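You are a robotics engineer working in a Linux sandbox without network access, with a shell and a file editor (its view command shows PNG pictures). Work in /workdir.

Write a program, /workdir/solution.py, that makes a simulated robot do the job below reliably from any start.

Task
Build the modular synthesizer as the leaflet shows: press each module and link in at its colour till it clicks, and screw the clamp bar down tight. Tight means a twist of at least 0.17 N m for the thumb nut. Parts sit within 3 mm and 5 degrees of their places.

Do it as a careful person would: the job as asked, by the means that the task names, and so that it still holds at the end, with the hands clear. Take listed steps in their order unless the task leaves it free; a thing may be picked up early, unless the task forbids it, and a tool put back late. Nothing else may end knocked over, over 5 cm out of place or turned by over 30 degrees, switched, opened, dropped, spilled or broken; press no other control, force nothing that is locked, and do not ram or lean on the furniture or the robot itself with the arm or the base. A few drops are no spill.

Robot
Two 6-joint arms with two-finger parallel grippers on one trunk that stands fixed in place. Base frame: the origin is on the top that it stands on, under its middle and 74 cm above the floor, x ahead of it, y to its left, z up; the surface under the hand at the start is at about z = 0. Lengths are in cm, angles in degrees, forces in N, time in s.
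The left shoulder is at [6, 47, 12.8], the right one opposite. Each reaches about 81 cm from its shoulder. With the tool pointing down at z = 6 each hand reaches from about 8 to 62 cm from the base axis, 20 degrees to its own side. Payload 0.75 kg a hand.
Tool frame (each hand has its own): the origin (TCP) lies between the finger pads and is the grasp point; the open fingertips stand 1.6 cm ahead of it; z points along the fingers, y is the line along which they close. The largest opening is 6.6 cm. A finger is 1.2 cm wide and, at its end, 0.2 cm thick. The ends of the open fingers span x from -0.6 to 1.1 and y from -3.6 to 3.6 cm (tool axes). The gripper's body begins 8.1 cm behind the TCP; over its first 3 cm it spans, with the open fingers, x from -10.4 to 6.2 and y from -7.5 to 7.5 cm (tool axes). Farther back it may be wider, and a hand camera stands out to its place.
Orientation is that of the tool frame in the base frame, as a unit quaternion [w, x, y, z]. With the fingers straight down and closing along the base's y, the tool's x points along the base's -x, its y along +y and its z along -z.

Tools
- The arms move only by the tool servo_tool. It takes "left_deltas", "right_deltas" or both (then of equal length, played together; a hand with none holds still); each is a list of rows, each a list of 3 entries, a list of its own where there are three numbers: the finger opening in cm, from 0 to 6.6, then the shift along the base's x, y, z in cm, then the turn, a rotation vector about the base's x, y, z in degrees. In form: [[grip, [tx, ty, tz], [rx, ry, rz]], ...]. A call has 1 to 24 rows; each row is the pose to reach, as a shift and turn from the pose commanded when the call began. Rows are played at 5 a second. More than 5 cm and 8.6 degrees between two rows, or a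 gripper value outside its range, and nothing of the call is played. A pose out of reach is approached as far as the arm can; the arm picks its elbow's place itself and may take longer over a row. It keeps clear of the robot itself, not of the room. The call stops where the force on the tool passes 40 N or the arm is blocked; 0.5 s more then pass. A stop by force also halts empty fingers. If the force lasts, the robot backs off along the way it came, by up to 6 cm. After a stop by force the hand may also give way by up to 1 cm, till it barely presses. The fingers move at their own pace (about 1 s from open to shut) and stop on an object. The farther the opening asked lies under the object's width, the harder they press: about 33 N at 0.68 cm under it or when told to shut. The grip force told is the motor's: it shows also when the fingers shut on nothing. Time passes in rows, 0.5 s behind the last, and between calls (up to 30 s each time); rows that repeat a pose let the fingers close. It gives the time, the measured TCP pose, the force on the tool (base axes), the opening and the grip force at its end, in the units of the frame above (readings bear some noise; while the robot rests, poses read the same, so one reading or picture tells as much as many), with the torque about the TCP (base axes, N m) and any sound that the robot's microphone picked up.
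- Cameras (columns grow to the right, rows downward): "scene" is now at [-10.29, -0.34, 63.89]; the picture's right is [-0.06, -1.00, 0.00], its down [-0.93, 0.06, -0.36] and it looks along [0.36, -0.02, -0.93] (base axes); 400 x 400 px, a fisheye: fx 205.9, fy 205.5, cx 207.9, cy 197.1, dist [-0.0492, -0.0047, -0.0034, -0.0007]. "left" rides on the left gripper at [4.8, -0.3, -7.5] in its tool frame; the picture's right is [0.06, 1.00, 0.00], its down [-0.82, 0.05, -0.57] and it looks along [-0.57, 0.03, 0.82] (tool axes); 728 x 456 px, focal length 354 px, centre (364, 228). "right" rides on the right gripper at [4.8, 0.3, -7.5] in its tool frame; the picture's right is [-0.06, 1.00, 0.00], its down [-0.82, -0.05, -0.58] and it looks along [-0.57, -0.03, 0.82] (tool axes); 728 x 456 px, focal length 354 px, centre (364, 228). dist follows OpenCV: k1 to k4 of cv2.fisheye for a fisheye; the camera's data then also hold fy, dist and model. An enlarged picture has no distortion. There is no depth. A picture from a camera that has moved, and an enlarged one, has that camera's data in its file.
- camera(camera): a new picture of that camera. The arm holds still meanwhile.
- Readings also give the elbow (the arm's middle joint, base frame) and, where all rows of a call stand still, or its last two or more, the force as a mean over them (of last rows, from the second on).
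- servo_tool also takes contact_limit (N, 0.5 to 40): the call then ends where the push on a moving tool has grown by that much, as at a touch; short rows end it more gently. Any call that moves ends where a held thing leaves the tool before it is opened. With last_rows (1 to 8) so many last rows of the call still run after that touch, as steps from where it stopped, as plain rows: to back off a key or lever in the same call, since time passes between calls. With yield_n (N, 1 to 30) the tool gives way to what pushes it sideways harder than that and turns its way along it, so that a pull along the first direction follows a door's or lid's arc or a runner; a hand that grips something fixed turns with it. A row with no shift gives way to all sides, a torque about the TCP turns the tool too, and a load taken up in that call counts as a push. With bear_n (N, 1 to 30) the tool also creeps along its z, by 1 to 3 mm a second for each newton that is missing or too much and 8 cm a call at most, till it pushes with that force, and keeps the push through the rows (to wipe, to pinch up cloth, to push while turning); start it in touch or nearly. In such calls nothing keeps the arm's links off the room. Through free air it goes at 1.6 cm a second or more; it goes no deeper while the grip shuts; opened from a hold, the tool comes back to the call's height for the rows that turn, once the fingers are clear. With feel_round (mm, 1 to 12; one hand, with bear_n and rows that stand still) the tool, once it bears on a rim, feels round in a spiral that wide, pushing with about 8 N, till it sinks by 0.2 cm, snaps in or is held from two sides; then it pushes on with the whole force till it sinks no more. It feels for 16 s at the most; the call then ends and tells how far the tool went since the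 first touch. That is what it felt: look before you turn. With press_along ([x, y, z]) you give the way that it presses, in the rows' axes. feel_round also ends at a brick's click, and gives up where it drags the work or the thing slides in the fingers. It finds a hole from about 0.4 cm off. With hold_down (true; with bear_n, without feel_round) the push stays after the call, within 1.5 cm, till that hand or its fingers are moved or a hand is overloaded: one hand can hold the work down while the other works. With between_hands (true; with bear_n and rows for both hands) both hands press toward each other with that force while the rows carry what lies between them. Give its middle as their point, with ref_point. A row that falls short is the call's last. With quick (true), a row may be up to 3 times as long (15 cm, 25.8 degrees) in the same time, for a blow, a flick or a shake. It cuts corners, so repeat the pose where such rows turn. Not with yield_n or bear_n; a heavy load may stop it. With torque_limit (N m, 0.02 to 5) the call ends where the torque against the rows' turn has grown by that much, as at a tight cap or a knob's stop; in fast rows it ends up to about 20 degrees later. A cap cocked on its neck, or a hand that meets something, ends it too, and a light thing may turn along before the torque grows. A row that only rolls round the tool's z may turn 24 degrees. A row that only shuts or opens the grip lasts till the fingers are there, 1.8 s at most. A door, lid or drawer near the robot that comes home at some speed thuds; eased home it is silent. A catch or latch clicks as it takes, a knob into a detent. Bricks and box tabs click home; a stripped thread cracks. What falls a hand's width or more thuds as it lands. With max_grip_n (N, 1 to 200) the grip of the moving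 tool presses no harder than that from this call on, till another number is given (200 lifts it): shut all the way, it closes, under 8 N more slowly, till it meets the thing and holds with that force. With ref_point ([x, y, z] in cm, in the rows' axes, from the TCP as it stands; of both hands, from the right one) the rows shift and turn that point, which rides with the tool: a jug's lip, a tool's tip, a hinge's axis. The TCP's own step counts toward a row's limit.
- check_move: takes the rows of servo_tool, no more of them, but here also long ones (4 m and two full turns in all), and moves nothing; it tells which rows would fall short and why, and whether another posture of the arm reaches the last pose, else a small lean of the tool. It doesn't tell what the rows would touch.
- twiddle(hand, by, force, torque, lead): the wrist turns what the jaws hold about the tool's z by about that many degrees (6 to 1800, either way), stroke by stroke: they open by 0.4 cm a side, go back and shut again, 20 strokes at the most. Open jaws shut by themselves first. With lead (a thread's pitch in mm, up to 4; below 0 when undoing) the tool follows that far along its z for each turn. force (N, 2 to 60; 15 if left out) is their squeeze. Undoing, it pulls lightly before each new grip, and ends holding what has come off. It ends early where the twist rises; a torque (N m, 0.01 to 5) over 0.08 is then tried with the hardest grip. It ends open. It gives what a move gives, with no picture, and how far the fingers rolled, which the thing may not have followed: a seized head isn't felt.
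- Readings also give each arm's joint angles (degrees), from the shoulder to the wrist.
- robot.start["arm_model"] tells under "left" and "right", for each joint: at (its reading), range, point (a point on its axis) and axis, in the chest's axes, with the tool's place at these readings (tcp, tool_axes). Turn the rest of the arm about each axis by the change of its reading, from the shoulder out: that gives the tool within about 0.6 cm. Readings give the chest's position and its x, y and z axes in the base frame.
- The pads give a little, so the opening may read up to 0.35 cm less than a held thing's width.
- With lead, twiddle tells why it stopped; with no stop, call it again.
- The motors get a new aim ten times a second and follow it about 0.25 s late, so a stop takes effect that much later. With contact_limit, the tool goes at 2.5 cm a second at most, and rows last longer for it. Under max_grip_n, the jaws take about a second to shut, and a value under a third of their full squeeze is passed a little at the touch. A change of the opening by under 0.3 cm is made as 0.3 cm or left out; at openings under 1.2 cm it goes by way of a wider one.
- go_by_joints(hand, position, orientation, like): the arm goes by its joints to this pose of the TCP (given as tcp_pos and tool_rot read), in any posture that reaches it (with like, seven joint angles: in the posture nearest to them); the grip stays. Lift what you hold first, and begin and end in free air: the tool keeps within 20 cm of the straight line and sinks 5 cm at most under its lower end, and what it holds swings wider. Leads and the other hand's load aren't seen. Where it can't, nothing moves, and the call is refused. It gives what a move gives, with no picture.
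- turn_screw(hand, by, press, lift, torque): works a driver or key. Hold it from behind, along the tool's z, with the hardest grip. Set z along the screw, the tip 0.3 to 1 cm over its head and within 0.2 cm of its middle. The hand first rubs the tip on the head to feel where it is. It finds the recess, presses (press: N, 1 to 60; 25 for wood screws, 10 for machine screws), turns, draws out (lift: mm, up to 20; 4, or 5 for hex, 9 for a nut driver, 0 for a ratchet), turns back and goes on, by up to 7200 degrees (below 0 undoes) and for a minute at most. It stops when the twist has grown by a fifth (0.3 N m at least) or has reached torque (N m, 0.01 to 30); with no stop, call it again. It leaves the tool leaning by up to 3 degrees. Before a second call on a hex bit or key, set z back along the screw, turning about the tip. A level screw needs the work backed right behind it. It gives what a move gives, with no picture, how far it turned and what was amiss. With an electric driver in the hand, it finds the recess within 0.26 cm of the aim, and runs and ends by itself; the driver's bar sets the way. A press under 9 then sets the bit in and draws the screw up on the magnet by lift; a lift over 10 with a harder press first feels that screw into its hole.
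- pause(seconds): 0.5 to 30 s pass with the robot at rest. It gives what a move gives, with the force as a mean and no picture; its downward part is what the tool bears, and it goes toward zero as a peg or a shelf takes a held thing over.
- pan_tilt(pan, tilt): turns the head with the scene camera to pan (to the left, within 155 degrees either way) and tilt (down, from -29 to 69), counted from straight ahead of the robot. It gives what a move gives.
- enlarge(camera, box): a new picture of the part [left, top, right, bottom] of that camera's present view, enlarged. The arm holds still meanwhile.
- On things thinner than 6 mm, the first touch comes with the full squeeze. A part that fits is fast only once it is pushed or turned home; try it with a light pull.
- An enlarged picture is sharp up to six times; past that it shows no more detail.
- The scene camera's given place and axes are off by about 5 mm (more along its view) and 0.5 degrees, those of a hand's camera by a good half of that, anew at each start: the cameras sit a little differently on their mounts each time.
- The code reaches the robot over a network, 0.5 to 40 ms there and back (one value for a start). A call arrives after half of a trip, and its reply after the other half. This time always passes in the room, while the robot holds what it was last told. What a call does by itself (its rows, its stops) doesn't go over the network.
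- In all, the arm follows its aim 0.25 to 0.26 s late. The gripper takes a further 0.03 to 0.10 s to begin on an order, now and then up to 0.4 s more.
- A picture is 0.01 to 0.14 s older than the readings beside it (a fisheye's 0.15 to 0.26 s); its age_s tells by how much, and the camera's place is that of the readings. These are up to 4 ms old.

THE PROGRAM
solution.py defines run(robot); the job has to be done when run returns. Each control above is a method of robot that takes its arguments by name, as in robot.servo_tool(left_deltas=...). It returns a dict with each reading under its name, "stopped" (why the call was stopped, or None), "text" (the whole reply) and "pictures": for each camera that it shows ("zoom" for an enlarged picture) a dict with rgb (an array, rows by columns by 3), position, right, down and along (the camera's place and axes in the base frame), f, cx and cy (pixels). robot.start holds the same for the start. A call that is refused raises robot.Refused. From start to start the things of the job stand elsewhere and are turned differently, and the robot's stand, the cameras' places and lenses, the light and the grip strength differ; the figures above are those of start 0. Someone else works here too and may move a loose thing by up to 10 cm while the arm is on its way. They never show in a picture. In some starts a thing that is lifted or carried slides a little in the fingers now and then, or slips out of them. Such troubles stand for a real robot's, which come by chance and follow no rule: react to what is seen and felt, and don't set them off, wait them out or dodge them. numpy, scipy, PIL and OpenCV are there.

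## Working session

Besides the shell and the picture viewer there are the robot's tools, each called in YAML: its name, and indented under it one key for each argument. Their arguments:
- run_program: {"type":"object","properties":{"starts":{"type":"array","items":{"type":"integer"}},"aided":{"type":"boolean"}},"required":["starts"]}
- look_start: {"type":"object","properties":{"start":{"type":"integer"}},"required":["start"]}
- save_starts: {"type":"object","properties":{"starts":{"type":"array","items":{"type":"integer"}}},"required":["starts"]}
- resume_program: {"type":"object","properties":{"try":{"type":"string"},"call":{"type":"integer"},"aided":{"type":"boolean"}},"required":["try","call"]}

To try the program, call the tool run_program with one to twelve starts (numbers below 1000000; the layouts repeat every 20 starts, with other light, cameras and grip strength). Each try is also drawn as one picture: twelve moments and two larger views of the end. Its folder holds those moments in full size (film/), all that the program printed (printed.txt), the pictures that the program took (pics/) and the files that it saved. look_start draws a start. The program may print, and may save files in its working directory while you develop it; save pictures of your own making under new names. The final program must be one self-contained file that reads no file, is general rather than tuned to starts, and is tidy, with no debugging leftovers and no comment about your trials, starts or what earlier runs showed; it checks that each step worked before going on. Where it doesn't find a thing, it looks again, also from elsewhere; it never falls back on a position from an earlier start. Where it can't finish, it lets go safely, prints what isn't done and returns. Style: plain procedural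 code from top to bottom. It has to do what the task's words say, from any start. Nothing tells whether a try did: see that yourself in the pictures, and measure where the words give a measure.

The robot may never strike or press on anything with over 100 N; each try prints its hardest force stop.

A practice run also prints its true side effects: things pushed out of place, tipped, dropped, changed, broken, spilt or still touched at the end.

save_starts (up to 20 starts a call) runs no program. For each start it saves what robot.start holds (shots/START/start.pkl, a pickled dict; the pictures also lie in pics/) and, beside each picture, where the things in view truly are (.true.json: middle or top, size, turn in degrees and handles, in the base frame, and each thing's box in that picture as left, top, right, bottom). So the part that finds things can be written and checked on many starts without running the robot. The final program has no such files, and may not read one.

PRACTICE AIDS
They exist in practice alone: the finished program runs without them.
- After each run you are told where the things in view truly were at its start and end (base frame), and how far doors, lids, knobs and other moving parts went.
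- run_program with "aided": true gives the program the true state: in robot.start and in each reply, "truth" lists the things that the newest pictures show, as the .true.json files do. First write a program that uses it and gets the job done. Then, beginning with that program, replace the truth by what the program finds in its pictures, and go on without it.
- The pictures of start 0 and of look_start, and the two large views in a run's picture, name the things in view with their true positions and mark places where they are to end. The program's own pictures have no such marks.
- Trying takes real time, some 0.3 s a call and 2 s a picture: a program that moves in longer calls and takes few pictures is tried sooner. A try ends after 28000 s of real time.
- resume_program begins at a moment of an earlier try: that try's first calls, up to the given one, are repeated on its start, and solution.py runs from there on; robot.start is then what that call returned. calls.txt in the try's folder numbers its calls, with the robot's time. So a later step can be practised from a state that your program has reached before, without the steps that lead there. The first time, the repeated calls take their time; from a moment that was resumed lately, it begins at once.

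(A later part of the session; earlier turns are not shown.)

run_program:
  starts: [112,117,103,119,106,101]

```text
start 112: the program ran to its end; ended at 1879 s after 1300 calls; force stops 0; side effects: none; picture: runs/035_start112/film.png
truly, at the start (base frame, cm): synthesizer case middle [33.5, -5.6, 4.5], turned 91.0 degrees; clamp bar middle [20.8, -27.6, 2.4], turned -90.0 degrees; orange oscillator module middle [39.9, -35.9, 2.9], turned -122.0 degrees; purple filter module middle [34.3, 9.9, 4.1], turned -92.0 degrees; white amplifier module middle [36.2, 16.9, 2.9], turned 88.0 degrees; pink output module middle [34.3, -24.1, 4.1], turned -93.0 degrees; red shorting link middle [19.0, 12.3, 1.7], turned 107.0 degrees; yellow shorting link middle [11.7, 7.5, 0.6], turned -88.0 degrees; blue shorting link middle [24.0, 23.5, 1.7], turned 35.0 degrees; synthesizer kit board middle [30.8, -7.1, 1.0], turned -90.0 degrees; synthesizer leaflet middle [53.9, -7.1, 13.3], turned -90.0 degrees; yellow kids t-shirt middle [31.2, 37.7, 2.7], its own corners (two of the hem, then the upper outer ends) [[24.3, 39.2, 0.1], [37.8, 48.7, 0.7], [38.8, 35.0, 0.2], [31.0, 36.4, 0.1]], the middle of its top edge [37.4, 34.9, 0.6], 20% lying open
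truly, at the end (base frame, cm): synthesizer case middle [33.1, -5.9, 4.5], turned 92.0 degrees; clamp bar middle [27.4, -6.2, 6.1], turned -87.0 degrees; orange oscillator module middle [33.3, -11.4, 5.0], turned 92.0 degrees; purple filter module middle [33.2, -7.7, 4.9], turned 92.0 degrees; white amplifier module middle [33.0, -4.0, 4.9], turned 93.0 degrees; pink output module middle [32.8, -0.3, 4.9], turned 92.0 degrees; thumb nut middle [27.8, -15.1, 7.3], turned 85.0 degrees; red shorting link middle [19.0, 12.2, 1.7], turned 107.0 degrees; yellow shorting link middle [11.7, 7.5, 0.6], turned -88.0 degrees; yellow kids t-shirt middle [31.2, 37.7, 2.7], its own corners (two of the hem, then the upper outer ends) [[24.3, 39.2, 0.1], [37.8, 48.7, 0.7], [38.8, 35.0, 0.2], [31.0, 36.4, 0.1]], the middle of its top edge [37.4, 34.9, 0.6], 20% lying open
orange module: it has slipped in the fingers
left thumb nut: test drop
left thumb nut: tight at 0.27 N m
right thumb nut: tight at 0.27 N m
blue link: test drop
blue link: it can't be found
blue link: no hand can take it as it lies
Not done: blue link, yellow link, red link
! calls 1300 cpu 248

start 117: the program ran to its end; ended at 2372 s after 1480 calls; force stops 0; side effects: none; picture: runs/035_start117/film.png
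truly, at the start (base frame, cm): synthesizer case middle [33.3, -7.1, 4.5], turned -90.0 degrees; clamp bar middle [20.8, -27.6, 2.4], turned -90.0 degrees; orange oscillator module middle [36.6, -37.6, 2.9], turned 21.0 degrees; purple filter module middle [34.3, 9.9, 4.1], turned -92.0 degrees; white amplifier module middle [34.3, 18.4, 4.1], turned -88.0 degrees; pink output module middle [35.6, -21.8, 2.9], turned 97.0 degrees; red shorting link middle [14.7, 9.5, 0.6], turned -74.0 degrees; blue shorting link middle [20.6, 22.1, 1.7], turned 157.0 degrees; synthesizer kit board middle [30.8, -7.1, 1.0], turned -90.0 degrees; synthesizer leaflet middle [53.9, -7.1, 13.3], turned -90.0 degrees; yellow kids t-shirt middle [31.2, 37.7, 2.7], its own corners (two of the hem, then the upper outer ends) [[24.3, 39.2, 0.1], [37.8, 48.7, 0.7], [38.8, 35.0, 0.2], [31.0, 36.4, 0.1]], the middle of its top edge [37.4, 34.9, 0.6], 20% lying open
truly, at the end (base frame, cm): synthesizer case middle [33.3, -7.1, 4.5], turned -90.0 degrees; clamp bar middle [39.0, -7.0, 6.2], turned -89.0 degrees; orange oscillator module middle [33.3, -1.5, 4.9], turned -90.0 degrees; purple filter module middle [33.3, -5.2, 4.9], turned -90.0 degrees; white amplifier module middle [33.3, -9.0, 5.0], turned -90.0 degrees; pink output module middle [33.3, -12.6, 4.9], turned -90.0 degrees; thumb nut middle [11.5, -11.1, 0.8], turned -108.0 degrees; thumb nut middle [36.3, 27.2, 1.2], turned 90.0 degrees; red shorting link middle [14.7, 9.5, 0.6], turned -74.0 degrees; blue shorting link middle [20.6, 22.2, 1.7], turned 157.0 degrees; yellow kids t-shirt middle [31.2, 37.7, 2.7], its own corners (two of the hem, then the upper outer ends) [[24.3, 39.2, 0.1], [37.8, 48.7, 0.7], [38.9, 35.0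, 0.2], [31.0, 36.4, 0.1]], the middle of its top edge [37.4, 34.9, 0.6], 20% lying open
pink module: the pink module isn't where it was
clamp bar: it has slipped in the fingers
left thumb nut: test drop
left thumb nut: it can't be found
left thumb nut: the left thumb nut isn't where it was
left thumb nut: no clear way for the left hand
Not done: left thumb nut, right thumb nut, blue link, yellow link, red link
! calls 1480 cpu 359

start 103: the program ran to its end; ended at 2509 s after 1897 calls; force stops 0; side effects: none; picture: runs/035_start103/film.png
truly, at the start (base frame, cm): synthesizer case middle [33.3, -7.1, 4.5], turned -90.0 degrees; clamp bar middle [20.8, -27.6, 2.4], turned -90.0 degrees; orange oscillator module middle [30.3, -38.3, 2.9], turned 54.0 degrees; purple filter module middle [34.3, 9.9, 4.1], turned -92.0 degrees; white amplifier module middle [36.2, 16.1, 2.9], turned 98.0 degrees; pink output module middle [35.4, -27.9, 2.9], turned 78.0 degrees; thumb nut middle [14.4, -23.9, 0.8], turned 47.0 degrees; blue shorting link middle [14.5, 27.6, 0.6], turned -56.0 degrees; synthesizer kit board middle [30.8, -7.1, 1.0], turned -90.0 degrees; synthesizer leaflet middle [54.2, -8.6, 13.3], turned -89.0 degrees; yellow kids t-shirt middle [31.2, 37.7, 2.7], its own corners (two of the hem, then the upper outer ends) [[24.3, 39.2, 0.1], [37.8, 48.7, 0.7], [38.8, 35.0, 0.2], [31.0, 36.4, 0.1]], the middle of its top edge [37.4, 34.9, 0.6], 20% lying open
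truly, at the end (base frame, cm): synthesizer case middle [33.0, -6.8, 4.5], turned -88.0 degrees; clamp bar middle [38.8, -6.6, 6.1], turned 92.0 degrees; orange oscillator module middle [32.9, -1.2, 4.9], turned -89.0 degrees; purple filter module middle [33.0, -4.9, 4.9], turned -88.0 degrees; white amplifier module middle [33.1, -8.6, 4.9], turned -88.0 degrees; pink output module middle [33.2, -12.3, 4.9], turned -88.0 degrees; thumb nut middle [39.0, -15.6, 7.3], turned -26.0 degrees; thumb nut middle [38.4, 2.4, 7.3], turned -126.0 degrees; red shorting link middle [28.2, -3.2, 6.9], turned 90.0 degrees; yellow shorting link middle [28.3, -6.9, 6.9], turned 90.0 degrees; blue shorting link middle [28.4, -10.6, 6.9], turned 94.0 degrees; yellow kids t-shirt middle [31.2, 37.7, 2.7], its own corners (two of the hem, then the upper outer ends) [[24.3, 39.2, 0.1], [37.8, 48.7, 0.7], [38.8, 35.0, 0.2], [31.0, 36.4, 0.1]], the middle of its top edge [37.4, 34.9, 0.6], 20% lying open
left thumb nut: test drop
left thumb nut: tight at 0.28 N m
right thumb nut: tight at 0.29 N m
blue link: test drop
blue link: no clear way for the right hand
yellow link: test drop
red link: test drop
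red link: it has slipped in the fingers
All parts are fitted.
! calls 1897 cpu 248

start 119: the program ran to its end; ended at 2767 s after 2019 calls; force stops 0; side effects: none; picture: runs/035_start119/film.png
truly, at the start (base frame, cm): synthesizer case middle [31.3, 6.4, 4.5], turned 2.0 degrees; clamp bar middle [20.8, -17.6, 2.4], turned -90.0 degrees; orange oscillator module middle [36.0, -29.7, 3.0], turned -78.0 degrees; purple filter module middle [32.3, 20.2, 2.9], turned -109.0 degrees; white amplifier module middle [34.3, 28.4, 4.1], turned -88.0 degrees; pink output module middle [34.3, -14.1, 4.1], turned -93.0 degrees; thumb nut middle [13.0, -3.6, 0.8], turned 152.0 degrees; thumb nut middle [15.6, -15.5, 0.8], turned 135.0 degrees; red shorting link middle [10.7, 18.3, 0.6], turned 93.0 degrees; synthesizer kit board middle [30.8, 2.9, 1.0], turned -90.0 degrees; synthesizer leaflet middle [54.2, 1.8, 13.3], turned -91.0 degrees; yellow kids t-shirt middle [31.2, 47.7, 2.7], its own corners (two of the hem, then the upper outer ends) [[24.3, 49.2, 0.1], [37.8, 58.7, 0.7], [38.8, 45.0, 0.2], [31.0, 46.4, 0.1]], the middle of its top edge [37.4, 44.9, 0.6], 20% lying open
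truly, at the end (base frame, cm): synthesizer case middle [31.3, 6.5, 4.5], turned 1.0 degrees; clamp bar middle [31.2, 12.2, 6.1], turned 2.0 degrees; orange oscillator module middle [25.7, 6.4, 4.9], turned 1.0 degrees; purple filter module middle [29.4, 6.5, 4.9], turned 2.0 degrees; white amplifier module middle [33.1, 6.6, 4.9], turned 1.0 degrees; pink output module middle [36.8, 6.7, 4.9], turned 1.0 degrees; thumb nut middle [40.1, 12.4, 7.3], turned 110.0 degrees; thumb nut middle [22.1, 12.0, 7.3], turned -154.0 degrees; red shorting link middle [27.7, 1.8, 6.9], turned 1.0 degrees; yellow shorting link middle [31.4, 1.8, 6.9], turned -177.0 degrees; blue shorting link middle [35.1, 1.9, 6.9], turned 180.0 degrees; yellow kids t-shirt middle [31.2, 47.7, 2.7], its own corners (two of the hem, then the upper outer ends) [[24.3, 49.2, 0.1], [37.8, 58.7, 0.7], [38.8, 45.0, 0.2], [31.0, 46.4, 0.1]], the middle of its top edge [37.4, 44.9, 0.6], 20% lying open
purple module: it has slipped in the fingers
left thumb nut: it has slipped in the fingers
left thumb nut: test drop
left thumb nut: tight at 0.25 N m
right thumb nut: tight at 0.26 N m
blue link: test drop
blue link: it has slipped in the fingers
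blue link: the blue link isn't where it was
yellow link: test drop
yellow link: the yellow link isn't where it was
yellow link: the left hand didn't get there
red link: test drop
red link: no hand can take it as it lies
All parts are fitted.
! calls 2019 cpu 326

start 106: the program ran to its end; ended at 2644 s after 2056 calls; force stops 0; side effects: none; picture: runs/035_start106/film.png
truly, at the start (base frame, cm): synthesizer case middle [33.3, 2.9, 4.5], turned -90.0 degrees; clamp bar middle [20.8, -17.6, 2.4], turned -90.0 degrees; orange oscillator module middle [27.8, -26.2, 2.9], turned 168.0 degrees; purple filter module middle [34.3, 19.9, 4.1], turned -92.0 degrees; white amplifier module middle [32.6, 31.0, 2.9], turned -82.0 degrees; pink output module middle [31.2, -10.9, 2.9], turned -93.0 degrees; thumb nut middle [14.3, -12.2, 0.8], turned -105.0 degrees; red shorting link middle [19.9, 25.4, 1.7], turned 2.0 degrees; yellow shorting link middle [12.3, 15.3, 0.6], turned -174.0 degrees; blue shorting link middle [8.7, 25.1, 0.6], turned -123.0 degrees; synthesizer kit board middle [30.8, 2.9, 1.0], turned -90.0 degrees; synthesizer leaflet middle [53.9, 2.9, 13.3], turned -90.0 degrees; yellow kids t-shirt middle [31.2, 47.7, 2.7], its own corners (two of the hem, then the upper outer ends) [[24.3, 49.2, 0.1], [37.8, 58.7, 0.7], [38.8, 45.0, 0.2], [31.0, 46.4, 0.1]], the middle of its top edge [37.4, 44.9, 0.6], 20% lying open
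truly, at the end (base frame, cm): synthesizer case middle [33.3, 3.1, 4.5], turned -89.0 degrees; clamp bar middle [38.9, 3.1, 6.1], turned 91.0 degrees; orange oscillator module middle [33.2, 8.6, 4.9], turned -89.0 degrees; purple filter module middle [33.2, 4.9, 4.9], turned -89.0 degrees; white amplifier module middle [33.3, 1.2, 4.9], turned -89.0 degrees; pink output module middle [33.3, -2.5, 4.9], turned -89.0 degrees; thumb nut middle [38.8, 12.2, 7.3], turned -72.0 degrees; thumb nut middle [39.1, -5.8, 7.3], turned 172.0 degrees; red shorting link middle [28.5, 6.7, 6.9], turned 92.0 degrees; yellow shorting link middle [28.6, 3.0, 6.9], turned 92.0 degrees; blue shorting link middle [28.6, -0.7, 6.9], turned 88.0 degrees; yellow kids t-shirt middle [31.2, 47.7, 2.7], its own corners (two of the hem, then the upper outer ends) [[24.3, 49.2, 0.1], [37.8, 58.7, 0.7], [38.8, 45.0, 0.2], [31.0, 46.4, 0.1]], the middle of its top edge [37.4, 44.9, 0.6], 20% lying open
pink module: it has slipped out of the fingers
left thumb nut: test drop
left thumb nut: it can't be found
left thumb nut: tight at 0.32 N m
right thumb nut: tight at 0.27 N m
blue link: test drop
yellow link: test drop
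yellow link: no clear way for the left hand
red link: test drop
red link: no clear way for the left hand
All parts are fitted.
! calls 2056 cpu 252

start 101: the program ran to its end; ended at 1810 s after 1395 calls; force stops 0; side effects: none; picture: runs/035_start101/film.png
truly, at the start (base frame, cm): synthesizer case middle [33.3, 2.9, 4.5], turned -90.0 degrees; clamp bar middle [20.8, -17.6, 2.4], turned -90.0 degrees; orange oscillator module middle [39.2, -27.7, 2.9], turned -168.0 degrees; purple filter module middle [34.3, 19.9, 4.1], turned -92.0 degrees; white amplifier module middle [35.1, 32.2, 2.9], turned -96.0 degrees; pink output module middle [34.3, -14.1, 4.1], turned -93.0 degrees; thumb nut middle [14.3, -6.9, 0.8], turned -117.0 degrees; thumb nut middle [13.1, 5.6, 0.8], turned -75.0 degrees; red shorting link middle [16.8, 22.6, 0.9], turned -45.0 degrees; yellow shorting link middle [18.5, 17.0, 1.7], turned 144.0 degrees; blue shorting link middle [30.7, 25.5, 1.7], turned 107.0 degrees; synthesizer kit board middle [30.8, 2.9, 1.0], turned -90.0 degrees; synthesizer leaflet middle [53.9, 2.9, 13.3], turned -90.0 degrees; yellow kids t-shirt middle [31.2, 47.7, 2.7], its own corners (two of the hem, then the upper outer ends) [[24.3, 49.2, 0.1], [37.8, 58.7, 0.7], [38.8, 45.0, 0.2], [31.0, 46.4, 0.1]], the middle of its top edge [37.4, 44.9, 0.6], 20% lying open
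truly, at the end (base frame, cm): synthesizer case middle [32.9, 3.0, 4.5], turned -90.0 degrees; clamp bar middle [38.6, 3.0, 6.1], turned 89.0 degrees; orange oscillator module middle [32.9, 8.5, 4.9], turned -90.0 degrees; purple filter module middle [32.9, 4.8, 4.9], turned -90.0 degrees; white amplifier module middle [32.9, 1.1, 4.9], turned -90.0 degrees; pink output module middle [32.9, -2.6, 4.9], turned -90.0 degrees; thumb nut middle [38.6, 11.9, 7.3], turned -142.0 degrees; thumb nut middle [38.5, -6.1, 7.3], turned 128.0 degrees; red shorting link middle [28.2, 6.7, 6.9], turned 89.0 degrees; yellow shorting link middle [28.2, 3.0, 6.9], turned 91.0 degrees; blue shorting link middle [28.2, -0.7, 6.9], turned 89.0 degrees; yellow kids t-shirt middle [31.2, 47.7, 2.7], its own corners (two of the hem, then the upper outer ends) [[24.3, 49.2, 0.1], [37.8, 58.7, 0.7], [38.8, 45.0, 0.2], [31.0, 46.4, 0.1]], the middle of its top edge [37.4, 44.9, 0.6], 20% lying open
orange module: the orange module isn't where it was
left thumb nut: tight at 0.26 N m
right thumb nut: tight at 0.28 N m
blue link: test drop
yellow link: test drop
red link: test drop
All parts are fitted.
! calls 1395 cpu 161
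```

```bash
cd /workdir; ls; ls runs | tail -20; wc -l dev/*.py; cat build.sh
```

```text
__pycache__
build.sh
dev
old
pics
runs
shots
solution.py
start0
tools
view
033_start130
033_start131
033_start132
033_start133
033_start134
033_start135
033_start136
033_start137
034_start101
034_start103
034_start106
034_start112
034_start117
034_start119
035_start101
035_start103
035_start106
035_start112
035_start117
035_start119
   139 dev/a2_parts.py
   167 dev/a_geom.py
   226 dev/b_see.py
    57 dev/c_kin.py
   259 dev/d_find.py
   217 dev/e_move.py
   231 dev/f_look.py
   192 dev/g_plan.py
   127 dev/h2_fasten.py
   153 dev/h_handle.py
   183 dev/i_job.py
   146 dev/z_debug.py
  2097 total
#!/bin/bash
cd /workdir
F="dev/a_geom.py dev/a2_parts.py $(ls dev/[b-h]_*.py) dev/h2_fasten.py dev/i_job.py"
if [ "$1" = final ]; then cat $F > solution.py; else cat $F $1 dev/z_debug.py > solution.py; fi
python3 -m py_compile solution.py && wc -l solution.py
```

```bash
cd /workdir; ./build.sh final; cp solution.py old/final_v2_untested.py; for s in 112 117; do echo == $s; cat runs/035_start$s/printed.txt | tail -20; done
```

```text
1951 solution.py
== 112
orange module: it has slipped in the fingers
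left thumb nut: test drop
left thumb nut: tight at 0.27 N m
right thumb nut: tight at 0.27 N m
blue link: test drop
blue link: it can't be found
blue link: no hand can take it as it lies
Not done: blue link, yellow link, red link
! calls 1300 cpu 248
== 117
pink module: the pink module isn't where it was
clamp bar: it has slipped in the fingers
left thumb nut: test drop
left thumb nut: it can't be found
left thumb nut: the left thumb nut isn't where it was
left thumb nut: no clear way for the left hand
Not done: left thumb nut, right thumb nut, blue link, yellow link, red link
! calls 1480 cpu 359
```

```bash
cd /workdir; cat dev/i_job.py dev/h_handle.py
```

```text
# ---------------------------------------------------------------- the job


def connect(robot):
    """The robot, the things that stand fixed and the parts, whose places aren't known yet."""
    world = SimpleNamespace(robot=robot, arms=[], clutter=[], clicked=False, popped=False,
                            head=SimpleNamespace(tint=np.ones(3)))
    for name in ("left", "right"):
        shoulder = np.add(robot.start["chest position"], robot.start["arm_model"][name]["point"][1])
        world.arms.append(SimpleNamespace(name=name, shoulder=shoulder, errors=np.zeros(9), way=np.zeros(6), grip=OPEN,
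                                          doubt=np.diag(ERRORS_AT_START ** 2), load=None, unsure=True, tint=np.ones(3)))
    take(world, robot.start)
    for arm in world.arms:
        arm.aim = arm.looked_at = arm.joints
        arm.command = solve(arm, shift(*arm.pose[:3, 3] + 0.6 * UP) @ DOWN)
        arm.mount = inverse(arm.pose) @ camera_pose(robot.start["pictures"][arm.name])
    world.table = new_thing("table", "table", [("table", block((-15, 62), both(72), (-20, 0)))], np.eye(4))
    world.stand = new_thing("stand", "stand", stand_solids(), np.eye(4))
    world.board = new_thing("board", "board", board_solids())
    world.leaflet = new_thing("leaflet", "leaflet", leaflet_solids())
    world.case = new_thing("case", "case", case_solids())
    world.parts = [world.case]
    seats = ([(f"{colour} module", "module", module_solids(colour), shift((bay - 1.5) * PITCH))
              for bay, colour in enumerate(MODULES)]
             + [("clamp bar", "bar", bar_solids(), shift(0, STUD_Y, PANEL))]
             + [(f"{side} thumb nut", "nut", nut_solids(), shift(x, STUD_Y, PANEL + BAR_HEIGHT))
                for side, x in zip(("left", "right"), both(STUD_X))]
             + [(f"{colour} link", "link", link_solids(colour), shift((1 - place) * PITCH, JACK_ROW, JACK_TOP))
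                for place, colour in enumerate(LINKS)])
    for name, kind, solids, seat in seats:
        world.parts.append(new_thing(name, kind, solids))
        world.parts[-1].seat = seat
    return world


def find_all(world, view):
    """Find the kit in a view from the head: the large things first, and last those that are easily mistaken."""
    if not (find_board(world, view) and find_part(world, view, world.case)):
        raise Mishap("the board with the case can't be found")
    for kinds in (("bar",), ("module",), ("link", "nut")):
        if "link" in kinds:
            find_clutter(world, view)
        for part in sorted(world.parts, key=lambda part: "white" in part.name):
            if part.kind in kinds:
                find_part(world, view, part)


def calibrate(world, arm):
    """Let a hand learn where its camera sits and where it truly is."""
    for x in (9, 6, 13):
        call_up(world, arm)
        travel(world, arm, shift(x, 0.47 * arm.shoulder[1], 18) @ DOWN)
        if find_mount(world, arm):
            break
    for distance, skip in ((30, 0), (22, 3)):
        look_at(world, middle(world.case) + 2 * UP, distance, skip, [arm])


def get_bearings(world):
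    """Raise the hands, find the kit and calibrate both hands; failing that, look again with the head turned."""
    for arm in world.arms:
        play(world, arm, divide(arm, [arm.joints, np.clip(arm.joints + (0, -14, 10, 0, 0, 0), LOW, HIGH)], 3.0))
    for pan, tilt, aside in ((0, 62, 24), (6, 58, 4), (-6, 65, 4)):
        try:
            aim_head(world, pan, tilt)
            find_all(world, survey(world, aside))
            for arm in world.arms:
                calibrate(world, arm)
            return True
        except (Mishap, world.robot.Refused) as trouble:
            print(f"Getting its bearings: {trouble}")
    return False


def in_seat(world, part):
    """Whether a close look shows a part in its seat, be it not yet home."""
    known, part.pose = part.pose, world.case.pose @ shift(z=LET_GO[part.kind] / 2) @ part.seat
    view = look_at(world, middle(part), 13 + 0.5 * part.span)
    for height in (LET_GO[part.kind], 0):
        part.pose = world.case.pose @ shift(z=height) @ part.seat
        fit([view], standing(world), [part], [(part, doubt_of(part))])
        tell_ends(world, view, part)
        merit(world, view, part)
        miss = gap(world.case.pose @ part.seat, part.pose)
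        if seen_well(part) and size(miss[:2]) < 0.4 and miss[2] < LET_GO[part.kind] + 0.25 and size(miss[3:]) < 10:
            return True
    part.pose = known
    return False


def draw_back(world):
    """Take the hands off whatever they are close to."""
    for arm in world.arms:
        if arm.load and not holding(arm):
            arm.load.pose, arm.load = None, None
        if arm.load and room(standing(world), arm, arm.pose, load_skin(arm)) < 1.0:
            withdraw(world, arm, shift(z=LIFT[arm.load.kind]) @ arm.pose)
        elif not arm.load and room(standing(world), arm, arm.pose, hand_skin(arm.width)) < 1.0:
            let_go(world, arm)


def recover(world):
    """After a mishap: draw back, look over the table anew and lay down what a hand still holds."""
    draw_back(world)
    review(world, survey(world))
    for arm in world.arms:
        if arm.load:
            put_back(world, arm)


def fit_part(world, part):
    """Bring a part to its seat and fasten it there, beginning anew after a mishap; tells whether that worked.

    A part that seems to be in its seat is left there; a link only for so many attempts.
    """
    tried, patience, world.clicked = [], 3 * part.was_home, False
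    for attempt in range(12):
        try:
            if attempt:
                recover(world)
            patience -= part.kind == "link"
            if not (patience > 0 and in_seat(world, part)):
                patience, part.was_home = 0, False
                carry(world, part, tried)
                patience = 3
                if part.kind == "nut":
                    start_thread(world, part)
                let_go(world, part.arm, LET_GO_ROOM[part.kind])
            if part.kind == "nut":
                screw(world, part)
            elif part.kind == "bar":
                confirm(world, part.arm, part)
            else:
                press(world, part)
            return True
        except (Mishap, world.robot.Refused) as trouble:
            print(f"{part.name}: {trouble}")
            part.mishaps += 1
    return False


def mark(world, part, fitted):
    """A fitted part counts as one with the case."""
    part.fitted, part.was_home, part.pose = fitted, True, world.case.pose @ part.seat
    world.case.solids = case_solids() + [("hidden" if colour == "tin" else colour, apply(other.seat, corners))
                                         for other in world.parts if other.fitted for colour, corners in other.solids]
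    world.case.shape = shape(world.case.solids)


def assemble(world):
    """Fit the parts in the leaflet's order; after a pop, those of the same kind are pressed home once more."""
    for _ in range(3 * len(world.parts)):
        part = next((part for part in world.parts[1:] if not part.fitted), None)
        if part is None or not fit_part(world, part):
            return
        for other in world.parts:
            if world.popped and other.fitted and other.kind == part.kind != "nut":
                mark(world, other, False)
        mark(world, part, True)
        world.popped = False


def wind_up(world):
    """Lay down what a hand still holds and take both hands clear."""
    for _ in range(3):
        with contextlib.suppress(Mishap, world.robot.Refused):
            draw_back(world)
            for arm in world.arms:
                if arm.load:
                    put_back(world, arm)
                park(world, arm)
            return


def run(robot):
    world = connect(robot)
    if get_bearings(world):
        assemble(world)
    wind_up(world)
    left = [part.name for part in world.parts[1:] if not part.fitted]
    print("Not done: " + ", ".join(left) if left else "All parts are fitted.")


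# ---------------------------------------------------------------- picking up and putting down

# kind: a part that stops this far above its place has caught on an edge; from this height on it is in far enough
CAUGHT = {"module": 1.0, "link": 0.15, "nut": 0.3, "bar": 0.45}
ENOUGH = {"module": 0.0, "link": 0.05, "nut": -0.3, "bar": -0.15}
# Kinds that go in by little more than the error in height: getting this much deeper than in a former try counts, too.
DEEPER = {"link": 0.18, "nut": 0.45}
# kind: how far short of its place a part is aimed, along the hand camera's view
AIM_SHORT = {"module": 0.0, "link": 0.08, "nut": 0.0, "bar": 0.0}
# Shifts for further tries: along the hand camera's view, where it judges worst, and across it.
ASIDE = ((0, 0), (-0.18, 0), (0, 0), (0.18, 0), (0, 0.18), (0, -0.18), (0, 0), (-0.36, 0), (0.36, 0), (0, 0),
         (-0.2, -0.2), (0.2, 0.2), (-0.2, 0.2), (0.2, -0.2), (-0.55, 0), (0.55, 0))


def sight(world, arm, thing):
    """Look, and make sure that the hand's load is still in it and that a thing is where it was."""
    look(world, arm, thing)
    if arm.load and not (holding(arm) and arm.load.match + 0.3 * arm.load.likeness > 0.5):
        raise Mishap("it has slipped in the fingers")
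    if thing and thing.sighted > 25 and thing.match < (0.2 if thing is world.case else 0.35):
        raise Mishap(f"the {thing.name} isn't where it was")


def home_in(world, arm, thing, goal):
    """Bring the tool to goal(), a pose that depends on what the camera sees, till a look confirms it."""
    for _ in range(4):
        sight(world, arm, thing)
        if off_by(arm, goal()) < 0.15:
            return
        settle(world, arm, goal())


def centred(carried, hold):
    """Closing fingers turn a part square to their pads and push it to the middle."""
    due = inverse(hold.pose)
    return moved(due, gap(due, carried) * (1, 0, 1, 0, 1, 0))


def pick(world, part, move):
    arm, part.pose = move.arm, move.start
    arm.hold, before = move.hold, move.hold.pose @ move.skew @ shift(z=-STAND_OFF)
    call_up(world, arm)
    fingers(world, arm, move.opening)
    travel(world, arm, part.pose @ before)
    home_in(world, arm, part, lambda: part.pose @ before)
    grasp = part.pose @ move.hold.pose @ move.skew
    grasp = shift(z=max(0.0, -room([world.table, world.board], arm, grasp, hand_skin(arm.width)))) @ grasp
    straight(world, arm, grasp @ shift(z=-0.5))
    if (inverse(arm.pose) @ grasp)[2, 3] > 1.0 and arm.force @ grasp[:3, 2] < -10:
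        raise Mishap("a finger has met it")
    settle(world, arm, grasp, 0.1, 3)
    fingers(world, arm, 0)
    if not holding(arm):
        raise Mishap("the fingers missed it")
    arm.load, arm.carried, arm.origin = part, centred(inverse(arm.pose) @ part.pose, arm.hold), arm.pose
    withdraw(world, arm, shift(z=LIFT[part.kind]) @ arm.pose)
    sight(world, arm, None)


def let_go(world, arm, play_cm=0.5):
    """Open the fingers just enough and draw them away."""
    arm.load = None
    if arm.grip < arm.width - 0.2:
        fingers(world, arm, arm.width + play_cm + 0.12, touching=True)
    withdraw(world, arm, arm.pose @ shift(z=-STAND_OFF))


def set_down(world, arm, tool):
    """Lay the load on the table, with the hand at about this pose."""
    travel(world, arm, shift(z=3.5) @ tool)
    settle(world, arm, shift(z=1.5) @ tool, 0.3)
    lower(world, arm, tool, 1.5, -0.5)
    let_go(world, arm)


def put_back(world, arm):
    """Lay the load down as it was taken, at the nearest free place; small parts get more space."""
    things, skin = standing(world), hand_skin(arm.width + SIDE_ROOM)
    steps = sorted(itertools.product(range(-24, 25, 3), repeat=2), key=size)
    for space, step in itertools.product((4.5, 1.0) if arm.load.span < 6 else (1.0,), steps):
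        tool = shift(*step) @ arm.origin
        points = apply(tool @ arm.carried, arm.load.skin)
        floors = [floor(world, point) for point in points[ConvexHull(points[:, :2]).vertices]]
        drop = floors[0] - points[:, 2].min()
        tool, points = shift(z=drop) @ tool, points + drop * UP
        if (np.ptp(floors) == 0 and points[:, 0].min() > 4 and clearance(things[2:], points, 5.0).min() > space
                and clearance(things[:2], points).min() > -0.1 and room(things, arm, shift(z=0.4) @ tool, skin) > 0
                and all(np.isfinite(strain(joints_for(arm, shift(z=z) @ tool), 1)) for z in (0, 3.5))):
            return set_down(world, arm, tool)
    set_down(world, arm, arm.origin)


def looks_in(world, arm, place):
    """Whether the hand's camera shows the load upright at a place in the case, or deeper."""
    sight(world, arm, world.case)
    load, ray = arm.load, unit(middle(arm.load) - (arm.pose @ arm.mount)[:3, 3])
    dues = [apply(world.case.pose @ place @ shift(z=-depth), MIDDLES[load.kind]) for depth in np.linspace(0, 0.4, 5)]
    return min(size(np.cross(middle(load) - due, ray)) for due in dues) < 0.35 and angle(load.pose[:3, 2], UP) < 16


def insert(world, arm, place):
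    """Lower the load into a place in the case; where it catches on an edge, lift it and try a little aside."""
    def tool(height):
        return shift(z=height) @ world.case.pose @ place @ inverse(arm.carried)

    kind, levels = arm.load.kind, []
    travel(world, arm, tool(LIFT[kind] + 2))
    home_in(world, arm, world.case, lambda: tool(LIFT[kind]))
    for aside in ASIDE:
        if room(standing(world), arm, tool(0.3), hand_skin(arm.width)) < -0.2:
            raise Mishap("it sits askew in the fingers")
        settle(world, arm, tool(HOVER[kind]), 0.3)
        home_in(world, arm, world.case, lambda: tool(HOVER[kind]))
        ahead = turn(z=heading((arm.pose @ arm.mount)[:3, 2]))
        aim = shift(*apply(ahead, (aside[0] - AIM_SHORT[kind], aside[1], 0)) - misjudged(world, arm)) @ tool(0)
        settle(world, arm, shift(z=HOVER[kind] - 0.25) @ aim, 0.07, 4)
        world.clicked = False
        reached = lower(world, arm, aim, HOVER[kind] - 0.25, -0.5, 1.5 * CAUGHT[kind], ENOUGH[kind])
        levels.append(apply(forward(arm, joints_for(arm, shift(z=reached) @ aim)), (0, 0, 1.2))[2])
        deep = reached < CAUGHT[kind] or levels[-1] < max(levels) - DEEPER.get(kind, np.inf)
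        if deep and (kind not in DEEPER or world.clicked or looks_in(world, arm, place)):
            return
    raise Mishap("it won't go in")


def carry(world, part, tried):
    """Bring a part into its seat, by way of other places where it has to be taken anew; the hand keeps hold.

    A part in a tight spot is first laid in the open, and so is a link on the case, where its pins may be hidden.
    """
    for _ in range(6):
        locate(world, part)
        moves = plan(world, part, world.case.pose @ shift(z=LET_GO[part.kind]) @ part.seat, tried)
        if not moves or (part.kind == "link" and middle(part)[2] > CASE_TOP):
            move = tight_move(world, part, part.mishaps)
            pick(world, part, move)
            put_back(world, move.arm)
            continue
        arm, end, place = moves[0].arm, moves[0].end, inverse(world.case.pose) @ moves[0].end
        tried.append(moves[0].start @ moves[0].hold.pose)
        pick(world, part, moves[0])
        if len(moves) > 1:
            set_down(world, arm, end @ inverse(arm.carried))
            continue
        if part.kind == "nut":
            tool = end @ arm.hold.pose
            place = place @ turn(z=joints_for(arm, tool)[5] - turning_range(world, arm, tool)[0])
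        part.arm = arm
        return insert(world, arm, place)
    raise Mishap("it keeps lying awkwardly")
```

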